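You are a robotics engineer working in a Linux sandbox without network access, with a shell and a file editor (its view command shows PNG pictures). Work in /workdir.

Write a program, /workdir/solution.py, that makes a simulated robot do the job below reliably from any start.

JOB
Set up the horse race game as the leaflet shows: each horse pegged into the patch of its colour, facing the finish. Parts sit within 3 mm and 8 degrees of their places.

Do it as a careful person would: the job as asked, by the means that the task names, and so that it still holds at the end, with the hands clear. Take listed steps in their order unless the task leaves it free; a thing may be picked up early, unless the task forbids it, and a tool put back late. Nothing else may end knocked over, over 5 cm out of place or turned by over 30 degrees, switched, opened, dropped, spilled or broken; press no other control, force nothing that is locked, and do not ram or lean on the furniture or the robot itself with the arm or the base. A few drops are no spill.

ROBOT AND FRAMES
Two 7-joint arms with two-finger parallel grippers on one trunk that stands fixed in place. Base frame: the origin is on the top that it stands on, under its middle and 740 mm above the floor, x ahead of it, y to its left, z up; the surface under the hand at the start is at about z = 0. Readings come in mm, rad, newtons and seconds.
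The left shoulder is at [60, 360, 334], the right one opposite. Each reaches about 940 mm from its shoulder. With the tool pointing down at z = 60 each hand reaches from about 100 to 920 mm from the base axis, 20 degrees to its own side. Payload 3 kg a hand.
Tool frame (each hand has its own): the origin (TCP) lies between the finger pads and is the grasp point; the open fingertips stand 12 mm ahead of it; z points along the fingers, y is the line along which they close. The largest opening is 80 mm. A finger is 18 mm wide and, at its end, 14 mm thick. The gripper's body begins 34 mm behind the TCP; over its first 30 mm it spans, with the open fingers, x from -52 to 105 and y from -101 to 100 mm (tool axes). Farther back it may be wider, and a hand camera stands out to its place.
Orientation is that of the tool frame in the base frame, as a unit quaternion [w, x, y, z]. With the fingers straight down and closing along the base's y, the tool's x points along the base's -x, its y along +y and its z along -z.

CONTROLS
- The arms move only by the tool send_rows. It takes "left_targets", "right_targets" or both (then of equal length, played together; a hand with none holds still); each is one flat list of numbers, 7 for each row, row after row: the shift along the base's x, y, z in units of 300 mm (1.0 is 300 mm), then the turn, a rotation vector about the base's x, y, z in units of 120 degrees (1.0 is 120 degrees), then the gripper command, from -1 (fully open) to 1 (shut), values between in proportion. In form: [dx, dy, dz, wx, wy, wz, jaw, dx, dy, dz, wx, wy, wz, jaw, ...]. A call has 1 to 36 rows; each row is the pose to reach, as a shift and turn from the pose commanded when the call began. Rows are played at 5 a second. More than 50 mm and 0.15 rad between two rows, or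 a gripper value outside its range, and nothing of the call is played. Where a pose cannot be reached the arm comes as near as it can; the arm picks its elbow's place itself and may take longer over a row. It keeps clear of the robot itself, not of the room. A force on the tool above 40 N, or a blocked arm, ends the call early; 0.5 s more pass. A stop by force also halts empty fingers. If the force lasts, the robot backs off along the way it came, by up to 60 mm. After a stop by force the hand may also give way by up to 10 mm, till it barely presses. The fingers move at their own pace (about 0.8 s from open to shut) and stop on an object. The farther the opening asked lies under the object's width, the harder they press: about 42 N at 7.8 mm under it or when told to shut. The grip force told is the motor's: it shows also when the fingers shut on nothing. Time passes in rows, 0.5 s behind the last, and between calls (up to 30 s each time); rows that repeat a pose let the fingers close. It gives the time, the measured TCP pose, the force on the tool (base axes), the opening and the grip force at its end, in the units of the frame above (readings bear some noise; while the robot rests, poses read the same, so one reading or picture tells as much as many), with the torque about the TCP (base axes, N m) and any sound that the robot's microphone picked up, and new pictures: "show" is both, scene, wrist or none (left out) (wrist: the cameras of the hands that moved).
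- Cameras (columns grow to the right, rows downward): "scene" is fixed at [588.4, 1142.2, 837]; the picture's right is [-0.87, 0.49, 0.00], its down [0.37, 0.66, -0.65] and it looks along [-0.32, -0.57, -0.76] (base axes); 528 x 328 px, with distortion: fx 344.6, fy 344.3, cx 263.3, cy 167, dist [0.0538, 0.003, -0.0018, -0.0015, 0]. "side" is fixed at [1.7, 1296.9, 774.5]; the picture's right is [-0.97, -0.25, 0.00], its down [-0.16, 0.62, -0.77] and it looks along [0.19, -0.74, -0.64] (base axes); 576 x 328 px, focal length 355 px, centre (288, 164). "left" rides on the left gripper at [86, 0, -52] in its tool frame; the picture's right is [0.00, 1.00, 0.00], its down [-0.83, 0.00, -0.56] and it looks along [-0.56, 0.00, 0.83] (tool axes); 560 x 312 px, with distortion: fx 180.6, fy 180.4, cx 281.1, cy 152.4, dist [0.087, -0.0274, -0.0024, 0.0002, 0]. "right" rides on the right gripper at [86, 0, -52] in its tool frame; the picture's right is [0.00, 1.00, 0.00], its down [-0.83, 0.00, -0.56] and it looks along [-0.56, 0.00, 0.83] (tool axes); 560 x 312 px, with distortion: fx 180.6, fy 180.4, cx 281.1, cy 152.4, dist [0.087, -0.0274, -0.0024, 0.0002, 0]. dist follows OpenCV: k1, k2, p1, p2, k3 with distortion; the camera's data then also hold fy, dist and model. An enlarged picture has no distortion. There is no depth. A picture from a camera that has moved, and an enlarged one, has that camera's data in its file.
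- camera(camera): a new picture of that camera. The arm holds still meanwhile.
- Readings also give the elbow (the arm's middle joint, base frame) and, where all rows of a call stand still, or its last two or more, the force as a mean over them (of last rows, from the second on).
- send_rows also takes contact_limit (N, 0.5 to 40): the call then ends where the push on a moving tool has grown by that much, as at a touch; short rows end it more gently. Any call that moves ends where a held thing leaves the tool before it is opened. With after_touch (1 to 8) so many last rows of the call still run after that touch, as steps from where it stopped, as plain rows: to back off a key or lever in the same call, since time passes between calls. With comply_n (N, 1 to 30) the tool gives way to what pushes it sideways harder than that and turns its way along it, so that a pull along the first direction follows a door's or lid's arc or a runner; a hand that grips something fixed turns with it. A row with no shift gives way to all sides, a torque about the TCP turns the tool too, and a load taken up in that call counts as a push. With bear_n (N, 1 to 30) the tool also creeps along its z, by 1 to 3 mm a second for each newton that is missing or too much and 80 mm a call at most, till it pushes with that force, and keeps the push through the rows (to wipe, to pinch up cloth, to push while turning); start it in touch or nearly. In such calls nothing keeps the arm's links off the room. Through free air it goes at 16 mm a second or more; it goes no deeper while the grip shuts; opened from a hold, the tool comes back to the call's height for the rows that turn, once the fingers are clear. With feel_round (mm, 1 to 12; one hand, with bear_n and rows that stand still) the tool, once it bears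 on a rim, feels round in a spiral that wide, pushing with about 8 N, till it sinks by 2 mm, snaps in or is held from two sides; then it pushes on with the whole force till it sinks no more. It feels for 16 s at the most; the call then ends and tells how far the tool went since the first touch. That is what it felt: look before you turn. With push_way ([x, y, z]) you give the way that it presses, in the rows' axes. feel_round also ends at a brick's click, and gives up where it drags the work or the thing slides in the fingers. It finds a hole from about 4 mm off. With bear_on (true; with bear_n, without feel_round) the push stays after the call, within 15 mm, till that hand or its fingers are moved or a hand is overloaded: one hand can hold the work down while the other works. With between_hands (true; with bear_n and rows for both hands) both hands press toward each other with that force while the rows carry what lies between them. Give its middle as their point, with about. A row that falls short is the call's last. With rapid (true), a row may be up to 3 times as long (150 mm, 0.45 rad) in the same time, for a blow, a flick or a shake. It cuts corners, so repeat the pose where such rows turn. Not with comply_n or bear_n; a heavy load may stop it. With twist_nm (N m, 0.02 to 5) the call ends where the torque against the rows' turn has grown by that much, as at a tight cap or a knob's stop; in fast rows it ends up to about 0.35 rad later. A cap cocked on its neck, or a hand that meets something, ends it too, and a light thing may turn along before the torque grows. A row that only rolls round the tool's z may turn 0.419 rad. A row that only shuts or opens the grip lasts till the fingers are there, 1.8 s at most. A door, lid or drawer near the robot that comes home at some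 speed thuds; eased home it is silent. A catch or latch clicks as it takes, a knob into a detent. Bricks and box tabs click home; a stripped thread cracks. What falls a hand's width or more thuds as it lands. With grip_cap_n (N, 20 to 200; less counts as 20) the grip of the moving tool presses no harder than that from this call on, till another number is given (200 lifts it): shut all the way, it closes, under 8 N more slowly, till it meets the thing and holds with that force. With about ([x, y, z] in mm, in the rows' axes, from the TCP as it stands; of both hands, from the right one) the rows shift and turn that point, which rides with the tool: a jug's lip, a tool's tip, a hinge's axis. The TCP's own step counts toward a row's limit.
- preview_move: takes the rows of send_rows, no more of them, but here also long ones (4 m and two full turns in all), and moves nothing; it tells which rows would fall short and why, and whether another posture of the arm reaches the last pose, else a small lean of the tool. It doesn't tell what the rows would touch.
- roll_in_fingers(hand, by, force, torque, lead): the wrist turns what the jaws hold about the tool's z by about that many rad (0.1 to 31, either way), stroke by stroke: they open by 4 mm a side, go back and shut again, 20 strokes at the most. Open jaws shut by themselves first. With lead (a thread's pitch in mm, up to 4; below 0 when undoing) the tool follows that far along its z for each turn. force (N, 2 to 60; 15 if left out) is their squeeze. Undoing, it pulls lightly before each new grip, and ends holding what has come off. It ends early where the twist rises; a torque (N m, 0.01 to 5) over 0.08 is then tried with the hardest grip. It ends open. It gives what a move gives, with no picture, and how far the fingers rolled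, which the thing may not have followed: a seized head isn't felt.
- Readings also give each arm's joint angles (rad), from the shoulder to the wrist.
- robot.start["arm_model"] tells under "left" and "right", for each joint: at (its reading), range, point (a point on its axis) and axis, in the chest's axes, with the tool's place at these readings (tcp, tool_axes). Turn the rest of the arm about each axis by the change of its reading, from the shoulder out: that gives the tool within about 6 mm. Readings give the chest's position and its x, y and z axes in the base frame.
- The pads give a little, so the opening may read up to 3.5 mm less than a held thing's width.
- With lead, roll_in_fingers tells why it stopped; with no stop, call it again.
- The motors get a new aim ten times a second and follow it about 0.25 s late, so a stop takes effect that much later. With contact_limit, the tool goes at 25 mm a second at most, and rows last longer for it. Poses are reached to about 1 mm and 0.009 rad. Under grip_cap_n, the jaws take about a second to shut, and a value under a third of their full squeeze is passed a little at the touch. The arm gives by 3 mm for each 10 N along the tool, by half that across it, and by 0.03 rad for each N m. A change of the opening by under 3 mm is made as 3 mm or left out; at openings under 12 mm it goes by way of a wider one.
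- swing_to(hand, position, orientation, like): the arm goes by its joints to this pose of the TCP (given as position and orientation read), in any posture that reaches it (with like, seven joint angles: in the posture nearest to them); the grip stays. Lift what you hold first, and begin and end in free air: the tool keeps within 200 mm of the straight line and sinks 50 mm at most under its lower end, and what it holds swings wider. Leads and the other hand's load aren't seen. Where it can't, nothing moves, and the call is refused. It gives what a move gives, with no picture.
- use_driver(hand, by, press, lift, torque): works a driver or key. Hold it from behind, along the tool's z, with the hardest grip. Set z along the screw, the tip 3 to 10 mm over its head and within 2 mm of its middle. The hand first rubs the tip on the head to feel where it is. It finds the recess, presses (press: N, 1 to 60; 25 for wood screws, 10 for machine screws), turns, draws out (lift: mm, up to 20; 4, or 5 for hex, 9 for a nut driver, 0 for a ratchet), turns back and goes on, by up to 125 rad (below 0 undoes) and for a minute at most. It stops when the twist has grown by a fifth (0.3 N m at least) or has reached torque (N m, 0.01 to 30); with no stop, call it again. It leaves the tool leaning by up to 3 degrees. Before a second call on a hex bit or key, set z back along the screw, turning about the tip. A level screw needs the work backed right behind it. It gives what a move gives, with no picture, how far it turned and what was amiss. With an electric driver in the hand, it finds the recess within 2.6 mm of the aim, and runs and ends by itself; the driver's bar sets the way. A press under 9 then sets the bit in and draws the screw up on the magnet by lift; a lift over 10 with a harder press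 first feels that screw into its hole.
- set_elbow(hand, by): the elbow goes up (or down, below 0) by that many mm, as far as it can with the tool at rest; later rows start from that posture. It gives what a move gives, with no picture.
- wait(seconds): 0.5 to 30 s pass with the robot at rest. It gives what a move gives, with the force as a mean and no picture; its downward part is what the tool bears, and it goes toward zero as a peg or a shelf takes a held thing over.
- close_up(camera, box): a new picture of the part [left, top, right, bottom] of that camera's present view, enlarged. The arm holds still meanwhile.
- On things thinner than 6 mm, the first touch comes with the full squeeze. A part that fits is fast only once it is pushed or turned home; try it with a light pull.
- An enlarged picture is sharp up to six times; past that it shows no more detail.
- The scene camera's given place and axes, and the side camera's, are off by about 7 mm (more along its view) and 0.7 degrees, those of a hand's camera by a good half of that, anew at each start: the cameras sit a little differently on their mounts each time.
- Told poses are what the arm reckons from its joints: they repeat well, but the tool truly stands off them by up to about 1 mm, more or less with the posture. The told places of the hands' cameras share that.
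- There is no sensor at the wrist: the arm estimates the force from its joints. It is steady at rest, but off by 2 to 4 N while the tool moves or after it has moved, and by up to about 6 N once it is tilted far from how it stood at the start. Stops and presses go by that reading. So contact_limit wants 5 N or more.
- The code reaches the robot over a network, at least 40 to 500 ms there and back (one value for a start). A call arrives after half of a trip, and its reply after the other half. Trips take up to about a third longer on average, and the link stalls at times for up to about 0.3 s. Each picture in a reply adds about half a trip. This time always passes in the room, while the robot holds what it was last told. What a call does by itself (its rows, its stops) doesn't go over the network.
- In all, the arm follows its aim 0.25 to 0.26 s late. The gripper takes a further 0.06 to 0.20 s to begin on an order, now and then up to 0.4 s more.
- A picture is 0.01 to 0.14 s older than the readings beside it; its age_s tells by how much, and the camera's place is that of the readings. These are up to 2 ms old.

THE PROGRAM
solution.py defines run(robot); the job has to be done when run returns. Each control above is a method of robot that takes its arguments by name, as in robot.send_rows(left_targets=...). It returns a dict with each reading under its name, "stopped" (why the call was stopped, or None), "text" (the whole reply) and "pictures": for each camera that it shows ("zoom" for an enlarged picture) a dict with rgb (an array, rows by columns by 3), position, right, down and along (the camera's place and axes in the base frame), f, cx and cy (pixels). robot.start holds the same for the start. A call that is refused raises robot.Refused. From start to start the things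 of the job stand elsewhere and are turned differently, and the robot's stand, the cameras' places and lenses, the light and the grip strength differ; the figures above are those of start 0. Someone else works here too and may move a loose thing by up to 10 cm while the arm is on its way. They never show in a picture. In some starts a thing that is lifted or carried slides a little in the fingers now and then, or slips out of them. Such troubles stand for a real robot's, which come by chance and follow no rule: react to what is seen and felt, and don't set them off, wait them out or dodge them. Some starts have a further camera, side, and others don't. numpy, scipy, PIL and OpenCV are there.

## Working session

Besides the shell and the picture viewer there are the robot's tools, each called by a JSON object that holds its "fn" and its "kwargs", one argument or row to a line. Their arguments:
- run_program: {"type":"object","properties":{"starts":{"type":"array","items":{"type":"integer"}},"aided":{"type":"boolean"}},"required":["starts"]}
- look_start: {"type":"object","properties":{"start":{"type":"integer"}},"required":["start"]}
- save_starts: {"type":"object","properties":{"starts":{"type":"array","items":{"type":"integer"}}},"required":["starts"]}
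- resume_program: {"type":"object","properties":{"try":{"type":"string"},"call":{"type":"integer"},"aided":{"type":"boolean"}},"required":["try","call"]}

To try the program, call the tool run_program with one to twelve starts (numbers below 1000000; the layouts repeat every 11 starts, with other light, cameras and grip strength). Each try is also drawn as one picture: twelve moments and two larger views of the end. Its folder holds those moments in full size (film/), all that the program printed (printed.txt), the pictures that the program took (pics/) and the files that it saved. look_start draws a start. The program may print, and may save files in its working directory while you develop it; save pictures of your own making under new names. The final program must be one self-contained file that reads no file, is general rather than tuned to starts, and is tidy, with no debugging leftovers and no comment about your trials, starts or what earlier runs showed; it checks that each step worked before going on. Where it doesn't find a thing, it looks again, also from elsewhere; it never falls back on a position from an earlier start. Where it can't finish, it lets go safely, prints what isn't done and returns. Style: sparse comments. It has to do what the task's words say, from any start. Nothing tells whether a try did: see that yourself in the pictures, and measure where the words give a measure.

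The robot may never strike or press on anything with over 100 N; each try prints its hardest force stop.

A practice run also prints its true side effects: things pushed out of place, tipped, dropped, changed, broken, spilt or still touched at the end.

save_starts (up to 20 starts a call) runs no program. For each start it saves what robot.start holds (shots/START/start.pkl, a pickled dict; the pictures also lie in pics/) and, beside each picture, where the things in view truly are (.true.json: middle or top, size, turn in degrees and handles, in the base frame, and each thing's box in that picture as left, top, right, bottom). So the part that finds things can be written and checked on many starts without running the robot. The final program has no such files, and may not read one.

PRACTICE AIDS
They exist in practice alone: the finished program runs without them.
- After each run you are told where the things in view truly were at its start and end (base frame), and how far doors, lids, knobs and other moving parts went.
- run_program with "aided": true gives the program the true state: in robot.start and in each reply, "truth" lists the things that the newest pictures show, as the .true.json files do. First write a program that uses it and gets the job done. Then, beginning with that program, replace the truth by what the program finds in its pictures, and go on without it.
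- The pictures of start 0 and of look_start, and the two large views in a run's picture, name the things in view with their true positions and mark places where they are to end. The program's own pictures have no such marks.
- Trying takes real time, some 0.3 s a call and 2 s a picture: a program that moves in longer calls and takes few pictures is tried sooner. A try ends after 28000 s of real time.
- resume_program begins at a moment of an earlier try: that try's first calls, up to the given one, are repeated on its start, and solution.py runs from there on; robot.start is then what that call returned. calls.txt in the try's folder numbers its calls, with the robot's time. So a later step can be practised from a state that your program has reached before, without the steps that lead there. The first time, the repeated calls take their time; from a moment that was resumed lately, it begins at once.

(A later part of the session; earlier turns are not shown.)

{"fn": "run_program", "kwargs": {
  "starts": [1210,1211,1212,1213,1214,1215,1216,1217,1218,1219,1220]
}}

```text
start 1210: the program ran to its end; ended at 865 s after 468 calls; force stops 1, the hardest at 40 N; side effects: none; picture: runs/056_start1210/film.png
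truly, at the start (base frame, mm): race track board middle [319.0, 469.0, 11.0], turned -92.0 degrees; red horse middle [503.0, 848.0, 25.0], turned -177.0 degrees; blue horse middle [320.0, 925.0, 25.0], turned -27.0 degrees; yellow horse middle [109.0, 737.0, 25.0], turned 20.0 degrees; purple horse middle [131.0, 869.0, 25.0], turned -136.0 degrees; orange horse middle [459.0, 687.0, 25.0], turned -16.0 degrees; black horse middle [57.0, 604.0, 25.0], turned -25.0 degrees; white fence middle [112.0, 222.0, 5.0], turned 52.0 degrees; white fence middle [79.0, 110.0, 20.0], turned 110.0 degrees; white fence middle [359.0, 203.0, 30.0], turned -90.0 degrees; white fence middle [122.0, 536.0, 20.0], turned 86.0 degrees; striped post middle [459.0, 251.0, 58.0], turned -90.0 degrees; striped post middle [459.0, 203.0, 58.0], turned -90.0 degrees; little gold cup middle [459.0, 155.0, 35.0], turned -90.0 degrees; finish beam middle [349.0, 103.0, 13.0], turned -95.0 degrees; vanilla ring donut middle [399.0, 14.0, 18.0], turned -82.0 degrees
truly, at the end (base frame, mm): race track board middle [319.0, 468.0, 11.0], turned -92.0 degrees; red horse middle [413.0, 597.0, 37.0], turned -92.0 degrees; blue horse middle [374.0, 534.0, 37.0], turned -92.0 degrees; yellow horse middle [341.0, 600.0, 37.0], turned -92.0 degrees; purple horse middle [303.0, 537.0, 37.0], turned -92.0 degrees; orange horse middle [268.0, 602.0, 37.0], turned -92.0 degrees; black horse middle [230.0, 539.0, 37.0], turned -92.0 degrees; white fence middle [196.0, 448.0, 32.0], turned 88.0 degrees; white fence middle [200.0, 576.0, 32.0], turned 88.0 degrees; white fence middle [440.0, 440.0, 32.0], turned 88.0 degrees; white fence middle [444.0, 569.0, 32.0], turned -91.0 degrees; striped post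 middle [437.0, 348.0, 60.0], turned -92.0 degrees; striped post middle [194.0, 356.0, 60.0], turned 13.0 degrees; little gold cup middle [332.0, 310.0, 37.0], turned 103.0 degrees; finish beam middle [316.0, 353.0, 110.0], turned -92.0 degrees
Setback: the left arm has no way there
The game is set up.

start 1211: the program ran to its end; ended at 892 s after 489 calls; force stops 0; side effects: none; picture: runs/056_start1211/film.png
truly, at the start (base frame, mm): race track board middle [361.0, 276.0, 11.0], turned -90.0 degrees; red horse middle [353.0, 211.0, 28.0], turned 156.0 degrees; blue horse middle [307.0, 754.0, 25.0], turned -60.0 degrees; yellow horse middle [467.0, 573.0, 25.0], turned 84.0 degrees; purple horse middle [162.0, 492.0, 25.0], turned -148.0 degrees; orange horse middle [464.0, 664.0, 25.0], turned 68.0 degrees; black horse middle [393.0, 682.0, 25.0], turned 173.0 degrees; white fence middle [216.0, -4.0, 30.0], turned -92.0 degrees; white fence middle [261.0, -5.0, 30.0], turned -92.0 degrees; white fence middle [123.0, -16.0, 20.0], turned 61.0 degrees; white fence middle [351.0, -9.0, 30.0], turned -92.0 degrees; striped post middle [408.0, 37.0, 58.0], turned -92.0 degrees; striped post middle [406.0, -11.0, 58.0], turned -92.0 degrees; little gold cup middle [547.0, 22.0, 25.0], turned 60.0 degrees; finish beam middle [347.0, -110.0, 13.0], turned -87.0 degrees; horse block middle [325.0, 580.0, 10.0], turned -90.0 degrees
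truly, at the end (base frame, mm): race track board middle [361.0, 276.0, 11.0], turned -90.0 degrees; red horse middle [451.0, 407.0, 37.0], turned -90.0 degrees; blue horse middle [415.0, 344.0, 37.0], turned -90.0 degrees; yellow horse middle [379.0, 407.0, 37.0], turned -90.0 degrees; purple horse middle [343.0, 344.0, 37.0], turned -90.0 degrees; orange horse middle [307.0, 407.0, 37.0], turned -90.0 degrees; black horse middle [271.0, 344.0, 37.0], turned -90.0 degrees; white fence middle [239.0, 380.0, 32.0], turned 90.0 degrees; white fence middle [483.0, 252.0, 32.0], turned -90.0 degrees; white fence middle [239.0, 252.0, 32.0], turned -90.0 degrees; white fence middle [483.0, 380.0, 32.0], turned -90.0 degrees; striped post middle [483.0, 160.0, 60.0], turned -62.0 degrees; striped post middle [239.0, 160.0, 60.0], turned 125.0 degrees; little gold cup middle [379.0, 118.0, 37.0], turned 105.0 degrees; finish beam middle [361.0, 160.0, 110.0], turned 90.0 degrees
Setback: the blue horse slipped out
The game is set up.

start 1212: the program ran to its end; ended at 840 s after 510 calls; force stops 0; side effects: none; picture: runs/056_start1212/film.png
truly, at the start (base frame, mm): race track board middle [335.0, 180.0, 11.0], turned -90.0 degrees; red horse middle [531.0, 466.0, 25.0], turned -77.0 degrees; blue horse middle [477.0, 602.0, 25.0], turned -172.0 degrees; yellow horse middle [100.0, 173.0, 25.0], turned -136.0 degrees; purple horse middle [112.0, 570.0, 25.0], turned 3.0 degrees; orange horse middle [469.0, 404.0, 25.0], turned -43.0 degrees; black horse middle [378.0, 653.0, 25.0], turned -178.0 degrees; white fence middle [217.0, -130.0, 30.0], turned -54.0 degrees; white fence middle [129.0, -130.0, 20.0], turned -99.0 degrees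; white fence middle [316.0, -101.0, 30.0], turned -94.0 degrees; white fence middle [361.0, -104.0, 30.0], turned -94.0 degrees; striped post middle [419.0, -60.0, 58.0], turned -94.0 degrees; striped post middle [416.0, -108.0, 58.0], turned -94.0 degrees; little gold cup middle [501.0, -107.0, 12.0], turned 93.0 degrees; finish beam middle [332.0, -210.0, 13.0], turned -92.0 degrees; race game leaflet middle [608.0, 142.0, 133.0], turned -88.0 degrees
truly, at the end (base frame, mm): race track board middle [335.0, 180.0, 11.0], turned -90.0 degrees; red horse middle [425.0, 312.0, 37.0], turned -91.0 degrees; blue horse middle [389.0, 248.0, 37.0], turned -89.0 degrees; yellow horse middle [353.0, 312.0, 37.0], turned -90.0 degrees; purple horse middle [317.0, 248.0, 37.0], turned -90.0 degrees; orange horse middle [281.0, 312.0, 37.0], turned -90.0 degrees; black horse middle [245.0, 248.0, 37.0], turned -90.0 degrees; white fence middle [213.0, 156.0, 32.0], turned -90.0 degrees; white fence middle [213.0, 284.0, 32.0], turned 90.0 degrees; white fence middle [457.0, 156.0, 32.0], turned -90.0 degrees; white fence middle [457.0, 284.0, 32.0], turned -90.0 degrees; striped post middle [457.0, 64.0, 60.0], turned 146.0 degrees; striped post middle [213.0, 64.0, 60.0], turned -74.0 degrees; little gold cup middle [353.0, 22.0, 37.0], turned 10.0 degrees; finish beam middle [336.0, 64.0, 110.0], turned -90.0 degrees
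Setback: the left arm was stopped
Setback: the left arm was stopped
Setback: the left arm was stopped
Setback: the left arm was stopped
Setback: the left arm was stopped
Setback: the left arm was stopped
Setback: the left arm has no way there
Setback: the fence did not go in
Setback: the fence did not go in
The game is set up.

start 1213: the program ran to its end; ended at 1109 s after 561 calls; force stops 0; side effects: none; picture: runs/056_start1213/film.png
truly, at the start (base frame, mm): race track board middle [333.0, 36.0, 11.0], turned -86.0 degrees; red horse middle [214.0, 465.0, 25.0], turned -81.0 degrees; blue horse middle [457.0, 277.0, 25.0], turned 90.0 degrees; yellow horse middle [279.0, 502.0, 25.0], turned 74.0 degrees; purple horse middle [59.0, 175.0, 25.0], turned 123.0 degrees; orange horse middle [500.0, 296.0, 25.0], turned -97.0 degrees; black horse middle [438.0, 504.0, 25.0], turned -158.0 degrees; white fence middle [225.0, -248.0, 30.0], turned -90.0 degrees; white fence middle [93.0, -128.0, 20.0], turned 95.0 degrees; white fence middle [315.0, -248.0, 30.0], turned -90.0 degrees; white fence middle [111.0, -207.0, 20.0], turned -1.0 degrees; striped post middle [415.0, -200.0, 58.0], turned -90.0 degrees; striped post middle [415.0, -248.0, 58.0], turned -90.0 degrees; little gold cup middle [516.0, -275.0, 25.0], turned 66.0 degrees; finish beam middle [357.0, -355.0, 13.0], turned -85.0 degrees; race game leaflet middle [615.0, 16.0, 133.0], turned -90.0 degrees
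truly, at the end (base frame, mm): race track board middle [332.0, 37.0, 11.0], turned -86.0 degrees; red horse middle [412.0, 175.0, 37.0], turned -86.0 degrees; blue horse middle [380.0, 109.0, 37.0], turned -86.0 degrees; yellow horse middle [339.0, 169.0, 37.0], turned -86.0 degrees; purple horse middle [309.0, 103.0, 37.0], turned -86.0 degrees; orange horse middle [268.0, 164.0, 37.0], turned -86.0 degrees; black horse middle [236.0, 97.0, 37.0], turned -86.0 degrees; white fence middle [455.0, 22.0, 32.0], turned -86.0 degrees; white fence middle [202.0, 131.0, 32.0], turned -85.0 degrees; white fence middle [445.0, 150.0, 32.0], turned -86.0 degrees; white fence middle [212.0, 3.0, 32.0], turned -85.0 degrees; striped post middle [462.0, -70.0, 60.0], turned -98.0 degrees; striped post middle [219.0, -88.0, 60.0], turned -146.0 degrees; little gold cup middle [362.0, -120.0, 37.0], turned -66.0 degrees; finish beam middle [340.0, -79.0, 110.0], turned 94.0 degrees
Setback: the black horse slipped out
Setback: the fence slipped out
Setback: the fence slipped out
The game is set up.

start 1214: the program ran to its end; ended at 777 s after 427 calls; force stops 0; side effects: none; picture: runs/056_start1214/film.png
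truly, at the start (base frame, mm): race track board middle [310.0, 385.0, 11.0], turned -91.0 degrees; red horse middle [527.0, 663.0, 25.0], turned -47.0 degrees; blue horse middle [157.0, 776.0, 25.0], turned -36.0 degrees; yellow horse middle [250.0, 637.0, 35.0], turned -90.0 degrees; purple horse middle [484.0, 814.0, 25.0], turned -153.0 degrees; orange horse middle [59.0, 637.0, 25.0], turned -143.0 degrees; black horse middle [377.0, 809.0, 25.0], turned 11.0 degrees; white fence middle [225.0, 102.0, 30.0], turned -90.0 degrees; white fence middle [270.0, 102.0, 30.0], turned -90.0 degrees; white fence middle [315.0, 102.0, 30.0], turned -90.0 degrees; white fence middle [549.0, 97.0, 20.0], turned 47.0 degrees; striped post middle [415.0, 150.0, 58.0], turned -90.0 degrees; striped post middle [415.0, 102.0, 58.0], turned -90.0 degrees; little gold cup middle [129.0, 180.0, 25.0], turned 147.0 degrees; finish beam middle [274.0, -6.0, 13.0], turned -89.0 degrees; race game leaflet middle [616.0, 387.0, 133.0], turned -90.0 degrees
truly, at the end (base frame, mm): race track board middle [310.0, 385.0, 11.0], turned -91.0 degrees; red horse middle [402.0, 516.0, 37.0], turned -91.0 degrees; blue horse middle [365.0, 453.0, 37.0], turned -91.0 degrees; yellow horse middle [330.0, 517.0, 37.0], turned -91.0 degrees; purple horse middle [293.0, 453.0, 37.0], turned -90.0 degrees; orange horse middle [258.0, 519.0, 37.0], turned -91.0 degrees; black horse middle [221.0, 455.0, 37.0], turned -91.0 degrees; white fence middle [190.0, 491.0, 32.0], turned 89.0 degrees; white fence middle [187.0, 363.0, 32.0], turned 89.0 degrees; white fence middle [433.0, 487.0, 32.0], turned -91.0 degrees; white fence middle [431.0, 360.0, 32.0], turned 89.0 degrees; striped post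 middle [429.0, 267.0, 60.0], turned -31.0 degrees; striped post middle [186.0, 271.0, 60.0], turned -2.0 degrees; little gold cup middle [325.0, 227.0, 37.0], turned 176.0 degrees; finish beam middle [308.0, 270.0, 110.0], turned -91.0 degrees
Setback: the orange horse slipped out
Setback: the fence slipped out
The game is set up.

start 1215: the program ran to its end; ended at 864 s after 531 calls; force stops 0; side effects: none; picture: runs/056_start1215/film.png
truly, at the start (base frame, mm): race track board middle [343.0, 383.0, 11.0], turned -89.0 degrees; red horse middle [83.0, 662.0, 25.0], turned -25.0 degrees; blue horse middle [512.0, 700.0, 25.0], turned 83.0 degrees; yellow horse middle [460.0, 628.0, 25.0], turned 163.0 degrees; purple horse middle [182.0, 675.0, 6.0], turned 164.0 degrees; orange horse middle [63.0, 496.0, 25.0], turned -127.0 degrees; black horse middle [353.0, 827.0, 25.0], turned -46.0 degrees; white fence middle [216.0, 72.0, 30.0], turned 125.0 degrees; white fence middle [270.0, 102.0, 30.0], turned -90.0 degrees; white fence middle [328.0, 179.0, 20.0], turned -179.0 degrees; white fence middle [360.0, 102.0, 30.0], turned -90.0 degrees; striped post middle [415.0, 150.0, 58.0], turned -90.0 degrees; striped post middle [415.0, 102.0, 58.0], turned -90.0 degrees; little gold cup middle [519.0, 115.0, 25.0], turned -154.0 degrees; finish beam middle [271.0, -6.0, 13.0], turned -89.0 degrees; fence block middle [325.0, 102.0, 10.0], turned -90.0 degrees
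truly, at the end (base frame, mm): race track board middle [343.0, 383.0, 11.0], turned -89.0 degrees; red horse middle [430.0, 517.0, 37.0], turned -89.0 degrees; blue horse middle [395.0, 453.0, 37.0], turned -89.0 degrees; yellow horse middle [358.0, 516.0, 37.0], turned -88.0 degrees; purple horse middle [323.0, 450.0, 37.0], turned -88.0 degrees; orange horse middle [286.0, 514.0, 37.0], turned -89.0 degrees; black horse middle [252.0, 449.0, 37.0], turned -89.0 degrees; white fence middle [219.0, 484.0, 32.0], turned -89.0 degrees; white fence middle [222.0, 356.0, 32.0], turned 91.0 degrees; white fence middle [463.0, 490.0, 32.0], turned 91.0 degrees; white fence middle [465.0, 362.0, 32.0], turned 91.0 degrees; striped post middle [468.0, 270.0, 60.0], turned 124.0 degrees; striped post middle [224.0, 264.0, 60.0], turned -44.0 degrees; little gold cup middle [365.0, 226.0, 37.0], turned -137.0 degrees; finish beam middle [346.0, 267.0, 110.0], turned -88.0 degrees
Setback: the fence slipped out
The game is set up.

start 1216: the program ran to its end; ended at 696 s after 430 calls; force stops 0; side effects: none; picture: runs/056_start1216/film.png
truly, at the start (base frame, mm): race track board middle [325.0, 272.0, 11.0], turned -91.0 degrees; red horse middle [330.0, 749.0, 25.0], turned 58.0 degrees; blue horse middle [512.0, 582.0, 25.0], turned 6.0 degrees; yellow horse middle [218.0, 723.0, 25.0], turned 168.0 degrees; purple horse middle [78.0, 539.0, 25.0], turned 92.0 degrees; orange horse middle [169.0, 498.0, 25.0], turned -139.0 degrees; black horse middle [519.0, 642.0, 25.0], turned 111.0 degrees; white fence middle [72.0, 194.0, 20.0], turned -38.0 degrees; white fence middle [117.0, 28.0, 20.0], turned 41.0 degrees; white fence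 middle [322.0, -10.0, 30.0], turned -88.0 degrees; white fence middle [367.0, -8.0, 30.0], turned -88.0 degrees; striped post middle [420.0, 42.0, 58.0], turned -88.0 degrees; striped post middle [422.0, -6.0, 58.0], turned -88.0 degrees; little gold cup middle [72.0, -72.0, 25.0], turned -29.0 degrees; finish beam middle [466.0, -113.0, 13.0], turned 91.0 degrees; race game leaflet middle [586.0, 332.0, 133.0], turned -90.0 degrees
truly, at the end (base frame, mm): race track board middle [325.0, 272.0, 11.0], turned -91.0 degrees; red horse middle [418.0, 401.0, 37.0], turned -91.0 degrees; blue horse middle [381.0, 338.0, 37.0], turned -91.0 degrees; yellow horse middle [346.0, 403.0, 37.0], turned -90.0 degrees; purple horse middle [309.0, 340.0, 37.0], turned -91.0 degrees; orange horse middle [274.0, 405.0, 37.0], turned -91.0 degrees; black horse middle [237.0, 342.0, 37.0], turned -92.0 degrees; white fence middle [206.0, 378.0, 32.0], turned 89.0 degrees; white fence middle [203.0, 251.0, 32.0], turned -91.0 degrees; white fence middle [447.0, 245.0, 32.0], turned -92.0 degrees; white fence middle [450.0, 373.0, 32.0], turned -92.0 degrees; striped post middle [445.0, 153.0, 60.0], turned -130.0 degrees; striped post middle [201.0, 159.0, 60.0], turned -88.0 degrees; little gold cup middle [340.0, 113.0, 37.0], turned 30.0 degrees; finish beam middle [323.0, 156.0, 110.0], turned -91.0 degrees
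The game is set up.

start 1217: the program ran to its end; ended at 1935 s after 778 calls; force stops 0; side effects: none; picture: runs/056_start1217/film.png
truly, at the start (base frame, mm): race track board middle [335.0, 380.0, 11.0], turned -90.0 degrees; red horse middle [480.0, 681.0, 25.0], turned -138.0 degrees; blue horse middle [124.0, 643.0, 25.0], turned 101.0 degrees; yellow horse middle [471.0, 625.0, 25.0], turned -10.0 degrees; purple horse middle [135.0, 491.0, 25.0], turned -30.0 degrees; orange horse middle [400.0, 637.0, 35.0], turned -90.0 degrees; black horse middle [178.0, 647.0, 6.0], turned 148.0 degrees; white fence middle [241.0, 117.0, 30.0], turned -96.0 degrees; white fence middle [285.0, 112.0, 30.0], turned -96.0 degrees; white fence middle [111.0, 142.0, 20.0], turned 42.0 degrees; white fence middle [375.0, 103.0, 30.0], turned -96.0 degrees; striped post middle [434.0, 146.0, 58.0], turned -96.0 degrees; striped post middle [430.0, 98.0, 58.0], turned -96.0 degrees; little gold cup middle [516.0, 105.0, 25.0], turned 85.0 degrees; finish beam middle [335.0, -4.0, 13.0], turned -90.0 degrees; race game leaflet middle [607.0, 381.0, 133.0], turned -94.0 degrees
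truly, at the end (base frame, mm): race track board middle [372.0, 362.0, 11.0], turned -91.0 degrees; red horse middle [465.0, 493.0, 37.0], turned -91.0 degrees; blue horse middle [427.0, 429.0, 37.0], turned -91.0 degrees; yellow horse middle [393.0, 494.0, 37.0], turned -91.0 degrees; purple horse middle [356.0, 431.0, 37.0], turned -91.0 degrees; orange horse middle [320.0, 496.0, 37.0], turned -91.0 degrees; black horse middle [283.0, 432.0, 37.0], turned -91.0 degrees; white fence middle [252.0, 468.0, 32.0], turned 89.0 degrees; white fence middle [250.0, 341.0, 32.0], turned 89.0 degrees; white fence middle [375.0, 103.0, 30.0], turned -96.0 degrees; striped post middle [492.0, 245.0, 60.0], turned -7.0 degrees; striped post middle [248.0, 249.0, 60.0], turned 158.0 degrees; little gold cup middle [387.0, 204.0, 37.0], turned -156.0 degrees; finish beam middle [371.0, 247.0, 110.0], turned 89.0 degrees
Setback: the board was not where it had been
Setback: there is no way to bring the fence to its place
Setback: there is no way to bring the fence to its place
Setback: there is no way to bring the fence to its place
Setback: there is no way to bring the fence to its place
Setback: there is no way to bring the fence to its place
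Setback: there is no way to bring the fence to its place
Setback: there is no way to bring the fence to its place
Setback: there is no way to bring the fence to its place
Setback: there is no way to bring the fence to its place
Setback: there is no way to bring the fence to its place
Setback: there is no way to bring the fence to its place
Setback: there is no way to bring the fence to its place
Setback: there is no way to bring the fence to its place
Setback: there is no way to bring the fence to its place
Setback: there is no way to bring the fence to its place
Setback: there is no way to bring the fence to its place
Setback: there is no way to bring the fence to its place
Setback: there is no way to bring the fence to its place
Setback: there is no way to bring the fence to its place
Setback: there is no way to bring the fence to its place
Setback: there is no way to bring the fence to its place
Setback: there is no way to bring the fence to its place
Setback: there is no way to bring the fence to its place
Setback: there is no way to bring the fence to its place
Setback: there is no way to bring the fence to its place
Setback: there is no way to bring the fence to its place
Setback: there is no way to bring the fence to its place
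Setback: there is no way to bring the fence to its place
Setback: there is no way to bring the fence to its place
Setback: there is no way to bring the fence to its place
Not set up: fence, fence

start 1218: the program ran to its end; ended at 763 s after 453 calls; force stops 0; side effects: none; picture: runs/056_start1218/film.png
truly, at the start (base frame, mm): race track board middle [341.0, -512.0, 11.0], turned -92.0 degrees; red horse middle [325.0, -263.0, 35.0], turned -90.0 degrees; blue horse middle [475.0, -77.0, 25.0], turned -66.0 degrees; yellow horse middle [137.0, -238.0, 25.0], turned 24.0 degrees; purple horse middle [138.0, -473.0, 25.0], turned -153.0 degrees; orange horse middle [206.0, -82.0, 25.0], turned -10.0 degrees; black horse middle [544.0, -174.0, 25.0], turned -173.0 degrees; white fence middle [225.0, -798.0, 30.0], turned -90.0 degrees; white fence middle [270.0, -798.0, 30.0], turned -90.0 degrees; white fence middle [116.0, -595.0, 20.0], turned -84.0 degrees; white fence middle [130.0, -774.0, 20.0], turned 31.0 degrees; striped post middle [415.0, -750.0, 58.0], turned -90.0 degrees; striped post middle [415.0, -798.0, 58.0], turned -90.0 degrees; little gold cup middle [469.0, -748.0, 25.0], turned -119.0 degrees; finish beam middle [375.0, -908.0, 13.0], turned -89.0 degrees; fence block middle [325.0, -798.0, 10.0], turned -90.0 degrees
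truly, at the end (base frame, mm): race track board middle [339.0, -512.0, 11.0], turned -91.0 degrees; red horse middle [432.0, -383.0, 37.0], turned -92.0 degrees; blue horse middle [394.0, -446.0, 37.0], turned -91.0 degrees; yellow horse middle [360.0, -381.0, 37.0], turned -91.0 degrees; purple horse middle [323.0, -444.0, 37.0], turned -92.0 degrees; orange horse middle [288.0, -379.0, 37.0], turned -91.0 degrees; black horse middle [251.0, -442.0, 37.0], turned -91.0 degrees; white fence middle [219.0, -405.0, 32.0], turned -91.0 degrees; white fence middle [460.0, -539.0, 32.0], turned -91.0 degrees; white fence middle [463.0, -411.0, 32.0], turned -91.0 degrees; white fence middle [216.0, -534.0, 32.0], turned 89.0 degrees; striped post middle [459.0, -631.0, 60.0], turned 74.0 degrees; striped post middle [215.0, -625.0, 60.0], turned 90.0 degrees; little gold cup middle [353.0, -670.0, 37.0], turned 149.0 degrees; finish beam middle [336.0, -629.0, 110.0], turned -91.0 degrees
Setback: the blue horse slipped out
The game is set up.

start 1219: the program ran to its end; ended at 908 s after 411 calls; force stops 0; side effects: none; picture: runs/056_start1219/film.png
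truly, at the start (base frame, mm): race track board middle [339.0, 478.0, 11.0], turned -93.0 degrees; red horse middle [150.0, 493.0, 25.0], turned 53.0 degrees; blue horse middle [301.0, 939.0, 25.0], turned -119.0 degrees; yellow horse middle [130.0, 828.0, 25.0], turned -157.0 degrees; purple horse middle [93.0, 645.0, 25.0], turned -3.0 degrees; orange horse middle [466.0, 715.0, 25.0], turned 111.0 degrees; black horse middle [554.0, 812.0, 25.0], turned 54.0 degrees; white fence middle [225.0, 202.0, 30.0], turned -90.0 degrees; white fence middle [270.0, 202.0, 30.0], turned -90.0 degrees; white fence middle [566.0, 179.0, 20.0], turned -141.0 degrees; white fence middle [360.0, 202.0, 30.0], turned -90.0 degrees; striped post middle [415.0, 250.0, 58.0], turned -90.0 degrees; striped post middle [415.0, 202.0, 58.0], turned -90.0 degrees; little gold cup middle [119.0, 229.0, 25.0], turned 120.0 degrees; finish beam middle [389.0, 87.0, 13.0], turned -88.0 degrees; vanilla ring donut middle [399.0, 14.0, 18.0], turned -82.0 degrees
truly, at the end (base frame, mm): race track board middle [338.0, 478.0, 11.0], turned -93.0 degrees; red horse middle [434.0, 605.0, 37.0], turned -92.0 degrees; blue horse middle [395.0, 544.0, 37.0], turned -93.0 degrees; yellow horse middle [362.0, 608.0, 37.0], turned -92.0 degrees; purple horse middle [323.0, 547.0, 37.0], turned -93.0 degrees; orange horse middle [290.0, 612.0, 37.0], turned -93.0 degrees; black horse middle [251.0, 550.0, 37.0], turned -93.0 degrees; white fence middle [221.0, 587.0, 32.0], turned 87.0 degrees; white fence middle [215.0, 459.0, 32.0], turned 87.0 degrees; white fence middle [458.0, 448.0, 32.0], turned 87.0 degrees; white fence middle [464.0, 576.0, 32.0], turned -93.0 degrees; striped post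 middle [455.0, 356.0, 60.0], turned -95.0 degrees; striped post middle [211.0, 368.0, 60.0], turned 2.0 degrees; little gold cup middle [348.0, 319.0, 37.0], turned 102.0 degrees; finish beam middle [333.0, 362.0, 110.0], turned -93.0 degrees
The game is set up.

start 1220: the program ran to its end; ended at 1333 s after 596 calls; force stops 0; side effects: none; picture: runs/056_start1220/film.png
truly, at the start (base frame, mm): race track board middle [318.0, -27.0, 11.0], turned -90.0 degrees; red horse middle [83.0, 177.0, 25.0], turned 109.0 degrees; blue horse middle [475.0, 347.0, 25.0], turned -62.0 degrees; yellow horse middle [135.0, 166.0, 25.0], turned 102.0 degrees; purple horse middle [299.0, 317.0, 35.0], turned -90.0 degrees; orange horse middle [374.0, 231.0, 35.0], turned -90.0 degrees; black horse middle [302.0, 410.0, 25.0], turned 33.0 degrees; white fence middle [225.0, -298.0, 30.0], turned -90.0 degrees; white fence middle [80.0, -191.0, 20.0], turned 100.0 degrees; white fence middle [315.0, -298.0, 30.0], turned -90.0 degrees; white fence middle [577.0, -256.0, 20.0], turned -125.0 degrees; striped post middle [415.0, -250.0, 58.0], turned -90.0 degrees; striped post middle [415.0, -298.0, 58.0], turned -90.0 degrees; little gold cup middle [492.0, -331.0, 11.0], turned 77.0 degrees; finish beam middle [273.0, -408.0, 13.0], turned -94.0 degrees; race game leaflet middle [605.0, 28.0, 133.0], turned -92.0 degrees
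truly, at the end (base frame, mm): race track board middle [317.0, -31.0, 11.0], turned -91.0 degrees; red horse middle [409.0, 100.0, 37.0], turned -91.0 degrees; blue horse middle [372.0, 36.0, 37.0], turned -90.0 degrees; yellow horse middle [337.0, 101.0, 37.0], turned -91.0 degrees; purple horse middle [300.0, 37.0, 37.0], turned -91.0 degrees; orange horse middle [265.0, 102.0, 37.0], turned -91.0 degrees; black horse middle [228.0, 38.0, 37.0], turned -90.0 degrees; white fence middle [195.0, -53.0, 32.0], turned 89.0 degrees; white fence middle [197.0, 75.0, 32.0], turned -91.0 degrees; white fence middle [439.0, -56.0, 32.0], turned 89.0 degrees; white fence middle [441.0, 72.0, 32.0], turned -91.0 degrees; striped post middle [438.0, -149.0, 60.0], turned -60.0 degrees; striped post middle [194.0, -146.0, 60.0], turned -44.0 degrees; little gold cup middle [334.0, -189.0, 37.0], turned -92.0 degrees; finish beam middle [317.0, -147.0, 110.0], turned -91.0 degrees; chocolate ring donut middle [241.0, -644.0, 18.0], turned 169.0 degrees
Setback: the yellow horse slipped out
Setback: there is no way to bring the yellow horse to its place
Setback: there is no way to bring the yellow horse to its place
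Setback: there is no way to bring the yellow horse to its place
Setback: the beam slipped out
The game is set up.
```

```bash
cd /workdir; cp solution.py /workdir/dev/solution_056.py; cp -r src src_bak18; ls runs/056_start1217 runs/056_start1217/film; sed -n 1,3p runs/056_start1217/calls.txt; ls runs/056_start1217/pics | wc -l
```

```text
runs/056_start1217:
calls.txt
film
film.png
pics
printed.txt
solution.py

runs/056_start1217/film:
00_0s.png
01_50s.png
02_128s.png
03_185s.png
04_259s.png
05_363s.png
06_596s.png
07_843s.png
08_1115s.png
09_1311s.png
10_1668s.png
11_1935s.png
1 0.1 s close_up
2 8.0 s swing_to
3 11.9 s swing_to
794
```

View /workdir/runs/056_start1217/film.png

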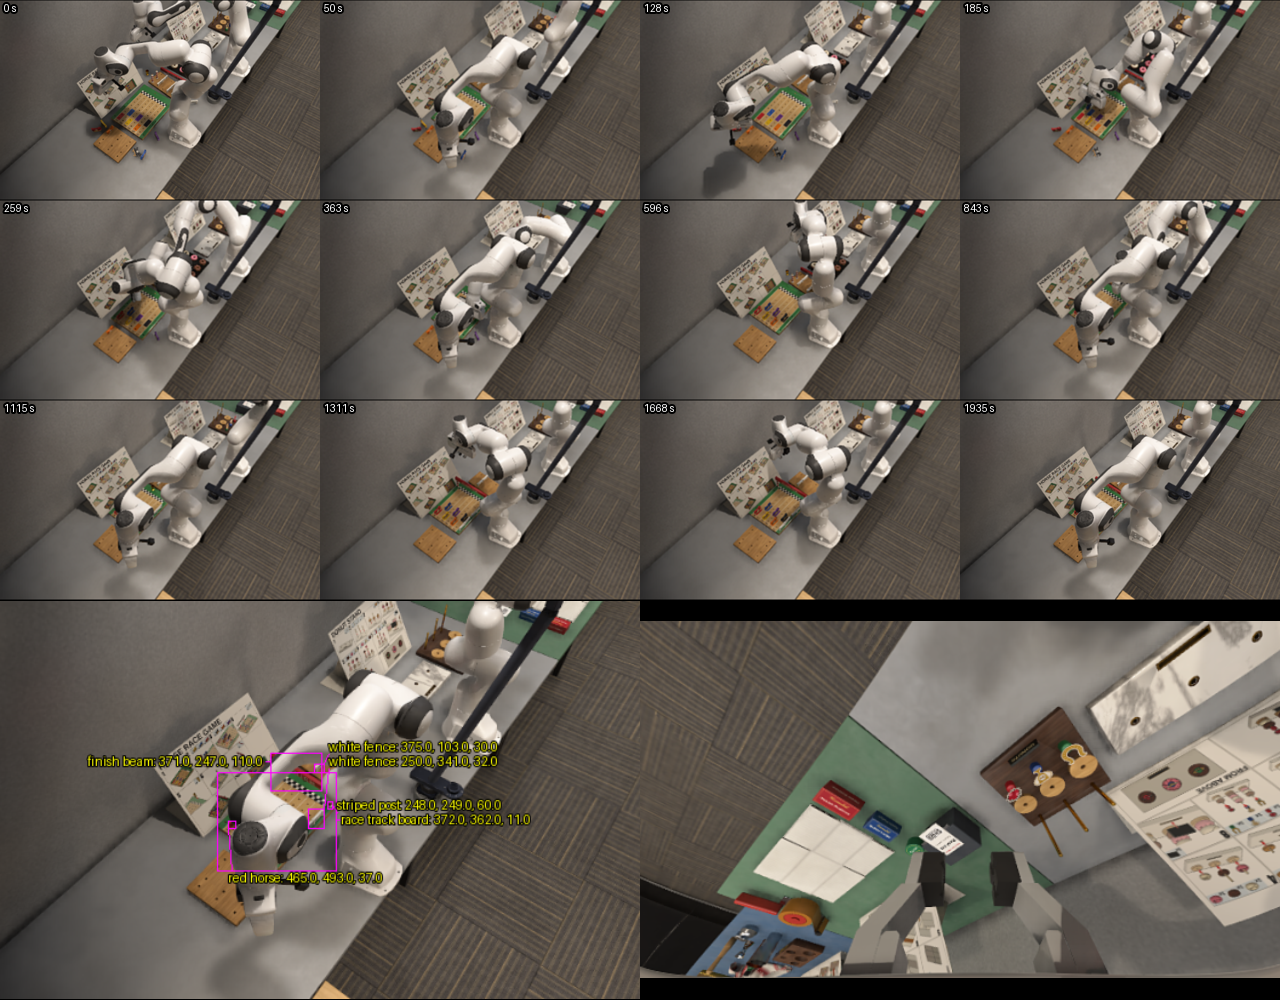

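View /workdir/runs/056_start1212/film.png

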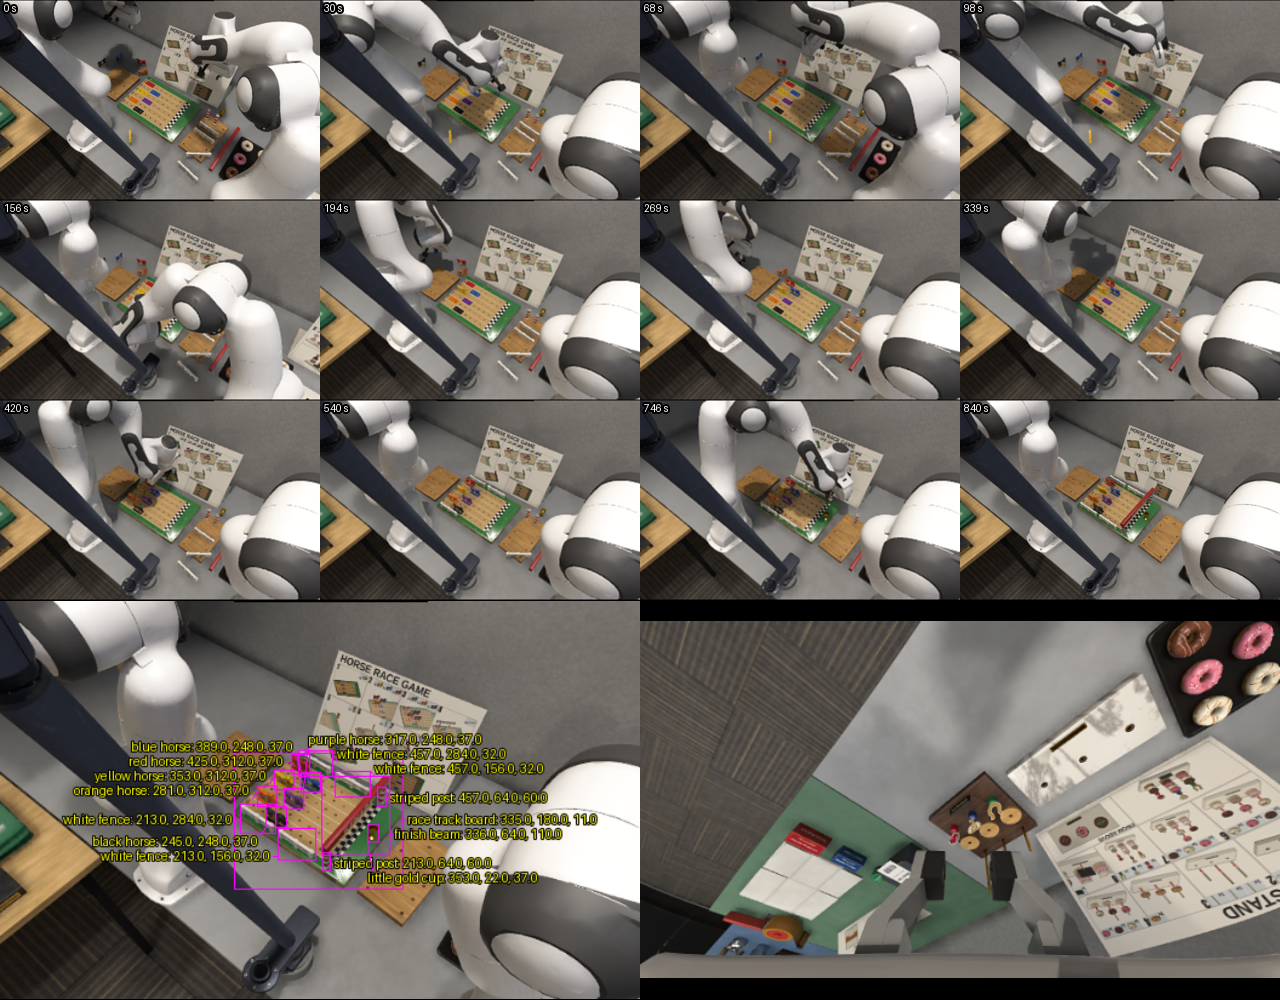

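```bash
cd /workdir; awk '{printf "%s:%s:%s ", $1,$2,substr($4,1,2)}' runs/056_start1212/calls.txt | cut -c1-2600; echo; cat dev/judge.py | head -40; cat src/i_survey.py | sed -n 1,110p
```

```text
1:0.1:cl 2:6.4:se 3:7.9:sw 4:11.3:sw 5:13.8:sw 6:16.3:sw 7:16.4:cl 8:16.6:cl 9:16.8:cl 10:17.0:cl 11:24.1:sw 12:24.2:cl 13:26.8:sw 14:26.9:cl 15:29.6:sw 16:29.8:cl 17:37.9:sw 18:39.3:sw 19:39.4:cl 20:45.1:sw 21:47.6:sw 22:50.3:sw 23:54.7:sw 24:57.5:sw 25:59.3:sw 26:59.5:cl 27:62.5:sw 28:63.6:sw 29:63.8:cl 30:65.4:sw 31:68.1:sw 32:70.8:sw 33:71.0:cl 34:75.3:sw 35:75.5:cl 36:75.7:cl 37:75.8:cl 38:76.0:cl 39:76.2:cl 40:76.4:cl 41:82.2:sw 42:82.3:cl 43:82.4:cl 44:82.6:cl 45:82.8:cl 46:83.0:cl 47:83.2:cl 48:87.0:sw 49:90.1:sw 50:93.3:sw 51:93.4:cl 52:93.6:cl 53:93.8:cl 54:94.0:cl 55:94.1:cl 56:94.3:cl 57:98.4:sw 58:98.6:cl 59:98.7:cl 60:98.9:cl 61:99.1:cl 62:99.3:cl 63:99.5:cl 64:101.8:sw 65:101.9:cl 66:102.1:cl 67:102.3:cl 68:106.3:sw 69:106.5:cl 70:139.0:sw 71:142.2:sw 72:143.5:se 73:145.9:sw 74:148.1:sw 75:150.7:sw 76:152.8:sw 77:152.9:pr 78:153.0:cl 79:156.2:se 80:158.6:se 81:159.8:se 82:159.9:cl 83:163.0:sw 84:165.0:sw 85:165.1:pr 86:165.2:cl 87:168.1:se 88:168.2:cl 89:171.0:se 90:171.2:cl 91:172.7:se 92:173.9:se 93:174.0:cl 94:177.7:sw 95:179.8:sw 96:183.2:sw 97:185.4:se 98:187.9:sw 99:188.0:pr 100:188.2:cl 101:191.2:se 102:192.3:se 103:193.5:se 104:193.6:cl 105:198.7:sw 106:201.6:sw 107:203.6:sw 108:205.4:sw 109:206.7:sw 110:206.8:pr 111:206.9:cl 112:209.8:se 113:209.9:cl 114:211.9:se 115:217.4:se 116:217.5:cl 117:219.4:se 118:220.6:se 119:220.7:cl 120:222.6:se 121:224.8:sw 122:227.2:sw 123:229.6:sw 124:233.5:sw 125:233.6:pr 126:233.7:cl 127:236.8:se 128:238.0:se 129:239.2:se 130:239.4:cl 131:242.1:sw 132:243.8:sw 133:243.9:pr 134:244.0:cl 135:246.9:se 136:247.0:cl 137:248.7:se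 138:249.7:sw 139:249.8:pr 140:249.9:cl 141:252.8:se 142:252.9:cl 143:255.1:se 144:259.8:se 145:259.9:cl 146:261.7:se 147:262.9:se 148:263.0:cl 149:264.9:se 150:267.0:sw 151:269.3:sw 152:269.4:pr 153:269.5:cl 154:272.6:se 155:273.8:se 156:275.0:se 157:275.2:cl 158:277.2:sw 159:280.5:sw 160:284.1:sw 161:284.2:pr 162:284.3:cl 163:287.1:se 164:287.2:cl 165:289.9:se 166:290.0:cl 167:291.4:se 168:292.8:se 169:292.9:cl 170:294.8:se 171:296.8:sw 172:298.4:se 173:299.9:sw 174:301.4:se 175:302.6:sw 176:304.1:se 177:305.4:sw 178:306.9:se 179:308.2:sw 180:309.7:se 181:310.9:sw 182:312.4:se 183:317.5:sw 184:317.7:pr 185:317.8:cl 186:320.8:se 187:322.0:se 188:323.3:se 189:323.4:cl 190:324.1:pr 191:325.4:sw 192:325.7:pr 193:327.3:sw 194:331.2:sw 195:331.5:pr 196:332.9:sw 197:333.1:pr 198:339.1:sw 199:339.4:pr 200:343.6:se 201:343.7:pr 202:343.8:cl 203:346.6:se 204:346.8:cl 205:349.3:se 206:349.4:cl 207:350.8:se 208:352.0:se 209:352.2:cl 210:354.0:se 211:357.8:sw 212:360.5:sw 213:363.2:sw 214:3

import sys,glob,re
for d in sorted(glob.glob(f'/workdir/runs/{sys.argv[1]}_*')):
    L=open(d+'/log.txt').read().split('\n'); P=open(d+'/printed.txt').read().strip().split('\n')
    print(d.split('/')[-1],L[-2][:24],{k:sum(k in l for l in L) for k in('HUNT','SHOVE','SOUND','BUG','INSERT False','SET ASIDE','passed its limit','STOPPED') if any(k in l for l in L)},[p.replace('Setback: ','') for p in P][:9])


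# ---------------------------------------------------------------- looking round

Outlook = namedtuple("Outlook", "arm q cost shown")
SURE, BORNE_OUT, OUTLOOK_HEIGHT = .6, .42, 325
BOARD_DRIFT, SEAT_SLACK = 8, (2, 2, 1, .5, .5, 1)


def outlooks(cell, spots, earlier):
    """Postures high over the table, each with the spots that it shows well and from a side not yet taken."""
    lo, hi = spots.min(0), spots.max(0)
    more = max(0, 200 - (hi[1] - lo[1]) / 2)
    poses = np.array([shift(x, y, OUTLOOK_HEIGHT) @ turn("z", bearing) @ DOWNWARD @ turn("y", tilt) for x, y, bearing, tilt in
                      lattice((200, 330, 460), span(lo[1] - more, hi[1] + more, 130), np.arange(0, 360, 45), (0, -14))])
    taken, found = [unit(view.eye - spots) * view.shows(spots)[:, None] for view in earlier], []
    for arm in cell.arms:
        q, cost = arm.best_postures(poses)
        easy = np.flatnonzero(cost < 4)
        for i in easy[arm.is_free(q[easy])] if len(easy) else ():
            camera = poses[i] @ CAMERA
            d, ray = apply(inv(camera), spots), camera[:3, 3] - spots
            shown = (np.abs(d[:, 0]) < .98 * d[:, 2]) & (d[:, 1] > -.66 * d[:, 2]) & (d[:, 1] < .12 * d[:, 2])
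            shown &= dot(ray, ray) < 580 ** 2
            for side in taken:
                shown &= dot(side, unit(ray)) < .9
            shown[shown] = ~hidden(STAND + cell.leaflet.solids()[:1], spots[shown], camera[:3, 3])
            found.append(Outlook(arm, q[i], cost[i] + arm.reluctance, shown))
    return found


def tour(cell, spots, earlier=(), most=7):
    """Pictures from above that together show the spots."""
    options, wanted, views = outlooks(cell, spots, earlier), np.ones(len(spots), bool), []
    for _ in range(min(len(options), most + 12)):
        options.sort(key=lambda option: (option.shown & wanted).sum() / (8 + option.cost - option.arm.other.is_parked))
        arm, q, _, shown = options.pop()
        new = spots[shown & wanted]
        if len(views) == most or len(new) <= len(spots) / 150:
            break
        if arm.other.park() and arm.go(q):
            views.append(arm.look(np.vstack(new[:, None] + lattice((-45, 45), (-45, 45), (-15, 40))), 3))
            wanted &= ~(shown & views[-1].shows(spots))
    return views


def spots_round(cell, centre, reach):
    """Places on the table, within reach of a centre along x and y, where a part may be."""
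    lo, hi = np.maximum(centre[:2] - reach, [20, -2000]), np.minimum(centre[:2] + reach, [630, 2000])
    spots = lattice(span(lo[0], hi[0], 25), span(lo[1], hi[1], 25), (15,))
    return spots[(clearance(STAND, spots) > 20) & (clearance(cell.leaflet.solids(), spots) > 13)]


def table_spots(cell):
    return spots_round(cell, cell.board.centre + [0, 20, 0], np.array([400, 490]))


def glimpse_board(cell):
    """The likeliest pose of the board by the fixed cameras."""
    best = Find(0, None)
    for camera in sorted({"scene", "side"} & set(cell.robot.start["pictures"])):
        if best.score < SURE + .15:
            picture = cell.photograph(camera, np.zeros(2), np.full(2, 1000.))
            view = View(picture, colour_cast(picture["rgb"]), blockers=STAND + [solid for arm in cell.arms for solid in arm.body()])
            best = max([best] + search(cell.board, [Plan(view, (0, -900), (750, 900), 4)], spots=4), key=lambda find: find.score)
    return best


def find_board(cell):
    """Finds the board with a hand's camera, first near where it is thought to be."""
    views = []
    for reach, most, enough in ((170, 1, .55), (260, 3, .5), (600, 5, .45)):
        centre = cell.board.centre
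        views += tour(cell, spots_round(cell, centre, reach), views, most)
        plans = [Plan(view, (0, centre[1] - reach - 200), (750, centre[1] + reach + 200), 4) for view in views]
        for score, T in distinct(BOARD, search(cell.board, plans, blockers=cell.part_solids(), spots=4), 30, 2):
            if score < SURE:
                T, score = lock_on_board(max(plans, key=lambda plan: plan.worth(T[:3, 3], BOARD.size / 3)).view, T)
            if score > enough:
                return cell.move_floor(cell.board, levelled(T, BOARD_HEIGHT))
    raise Halt("the board was not found")


def confirm_board(cell, view):
    """Sets a picture right by the board in it, or finds the board anew if it isn't where it had been."""
    board, support = refine(BOARD, cell.board.T, [view], on_level(BOARD, cell.board.T), most=900, blockers=cell.part_solids())
    if support > BORNE_OUT and BOARD.offset(board, cell.board.T) < BOARD_DRIFT:
        view.remount(inv(view.told) @ cell.board.T @ inv(board) @ view.T)
    else:
        find_board(cell)


def tool_pose_to_see(target, distance, elevation, bearing):
    """The tool pose that has the target a little above the middle of the picture."""
    return (shift(*target) @ turn("z", bearing) @ turn("y", elevation) @ shift(-distance)
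            @ turn("y", -52) @ DOWNWARD @ shift(*-CAMERA[:3, 3]))


def align_camera(arm, count, give):
    """Learns how the hand's camera sits from pictures of the board, taken from several sides."""
    cell, views, taken = arm.cell, [], []
    near = np.clip(apply(inv(cell.board.T), arm.chain.shoulder)[0], -70, 70)
    distances, elevations, bearings = lattice((230, 290, 380), (38, 50, 65, 80), np.arange(0, 360, 20)).T
    arm.other.park()
    for along, across in ((1, 0), (.2, 0), (1, 30), (.6, -30))[:count]:
        target = apply(cell.board.T, np.array([near * along, across, 0]))
        q, cost = arm.best_postures(np.array([tool_pose_to_see(target, *way) for way in zip(distances, elevations, bearings)]))
        cost += 2 * (distances > 300) + 1.5 * (elevations < 45)
        cost += sum(3 * np.cos(np.radians(bearings - old)).clip(0) ** 2 for old in taken)
        for i in np.argsort(cost)[:25]:
```

```bash
cd /workdir; cat > solution.py <<'E'
def run(robot):
    print(robot.start["stopped"])
    print(robot.start["text"][:1200])
E
```

```text
(no output)
```

{"fn": "resume_program", "kwargs": {
  "try": "056_start1212",
  "call": 171
}}

```text
start 1212: the program ran to its end; ended at 297 s after 0 calls; force stops 0; side effects: none; picture: runs/057_start1212/film.png
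truly, at the start (base frame, mm): race track board middle [335.0, 180.0, 11.0], turned -90.0 degrees; red horse middle [531.0, 466.0, 25.0], turned -77.0 degrees; blue horse middle [477.0, 602.0, 25.0], turned -172.0 degrees; yellow horse middle [100.0, 173.0, 25.0], turned -136.0 degrees; purple horse middle [112.0, 570.0, 25.0], turned 3.0 degrees; orange horse middle [469.0, 404.0, 25.0], turned -43.0 degrees; black horse middle [378.0, 653.0, 25.0], turned -178.0 degrees; white fence middle [217.0, -130.0, 30.0], turned -54.0 degrees; white fence middle [129.0, -130.0, 20.0], turned -99.0 degrees; white fence middle [316.0, -101.0, 30.0], turned -94.0 degrees; white fence middle [361.0, -104.0, 30.0], turned -94.0 degrees; striped post middle [419.0, -60.0, 58.0], turned -94.0 degrees; striped post middle [416.0, -108.0, 58.0], turned -94.0 degrees; little gold cup middle [501.0, -107.0, 12.0], turned 93.0 degrees; finish beam middle [332.0, -210.0, 13.0], turned -92.0 degrees; race game leaflet middle [608.0, 142.0, 133.0], turned -88.0 degrees
truly, at the end (base frame, mm): race track board middle [335.0, 180.0, 11.0], turned -90.0 degrees; red horse middle [425.0, 312.0, 37.0], turned -91.0 degrees; blue horse middle [389.0, 248.0, 37.0], turned -89.0 degrees; yellow horse middle [353.0, 312.0, 37.0], turned -90.0 degrees; purple horse middle [112.0, 570.0, 25.0], turned 3.0 degrees; orange horse middle [469.0, 404.0, 25.0], turned -43.0 degrees; black horse middle [245.0, 248.0, 37.0], turned -90.0 degrees; white fence middle [217.0, -130.0, 30.0], turned -54.0 degrees; white fence middle [129.0, -130.0, 20.0], turned -99.0 degrees; white fence middle [316.0, -101.0, 30.0], turned -94.0 degrees; white fence middle [361.0, -104.0, 30.0], turned -94.0 degrees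; striped post middle [419.0, -60.0, 58.0], turned -94.0 degrees; striped post middle [416.0, -108.0, 58.0], turned -94.0 degrees; little gold cup middle [501.0, -107.0, 12.0], turned 93.0 degrees; finish beam middle [332.0, -210.0, 13.0], turned -92.0 degrees; horse block middle [325.0, 480.0, 10.0], turned -90.0 degrees
stopped (left hand): the arm was blocked (arm near the robot's body); the commanded pose is now the measured one
t: 296.8
left_position: [290.8, 219.0, 114.6]
left_orientation: [0.112, 0.894, -0.42, 0.106]
left_force: [0.1, 0.0, 0.7]
left_ft_torque: [-0.02, 0.07, 0.09]
left_grip_width: 24.1
left_finger_force: 0.0
left_joint angles: [-1.243, 0.059, 1.267, 2.887, -2.072, -0.269, -1.899]
left_elbow: [148.9, 376.0, 647.9]
right_position: [60.1, -775.0, 401.7]
right_orientation: [0.001, 0.374, 0.928, -0.002]
right_force: [0.4, 1.4, 0.3]
right_ft_torque: [-0.04, -0.24, 0.07]
right_grip_width: 69.1
right_finger_force: 0.0
right_joint angles: [-1.508, -0.454, -0.054, 2.353, -0.026, 1.237, -0.782]
right_elbow: [51.0, -296.0, 654.0]
chest position: [0.2, -0.1, 334.1]
chest axes: [[1.0, 0.0, 0.0], [0.0, 1.0, 0.0], [0.0, 0.0, 1.0]]
stops so far: 1
stopped (left hand): the arm was blocked (arm near the robot's body); the commanded pose is now the measured one
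```

```bash
cd /workdir; cp dev/solution_056.py solution.py
```

```text
(no output)
```

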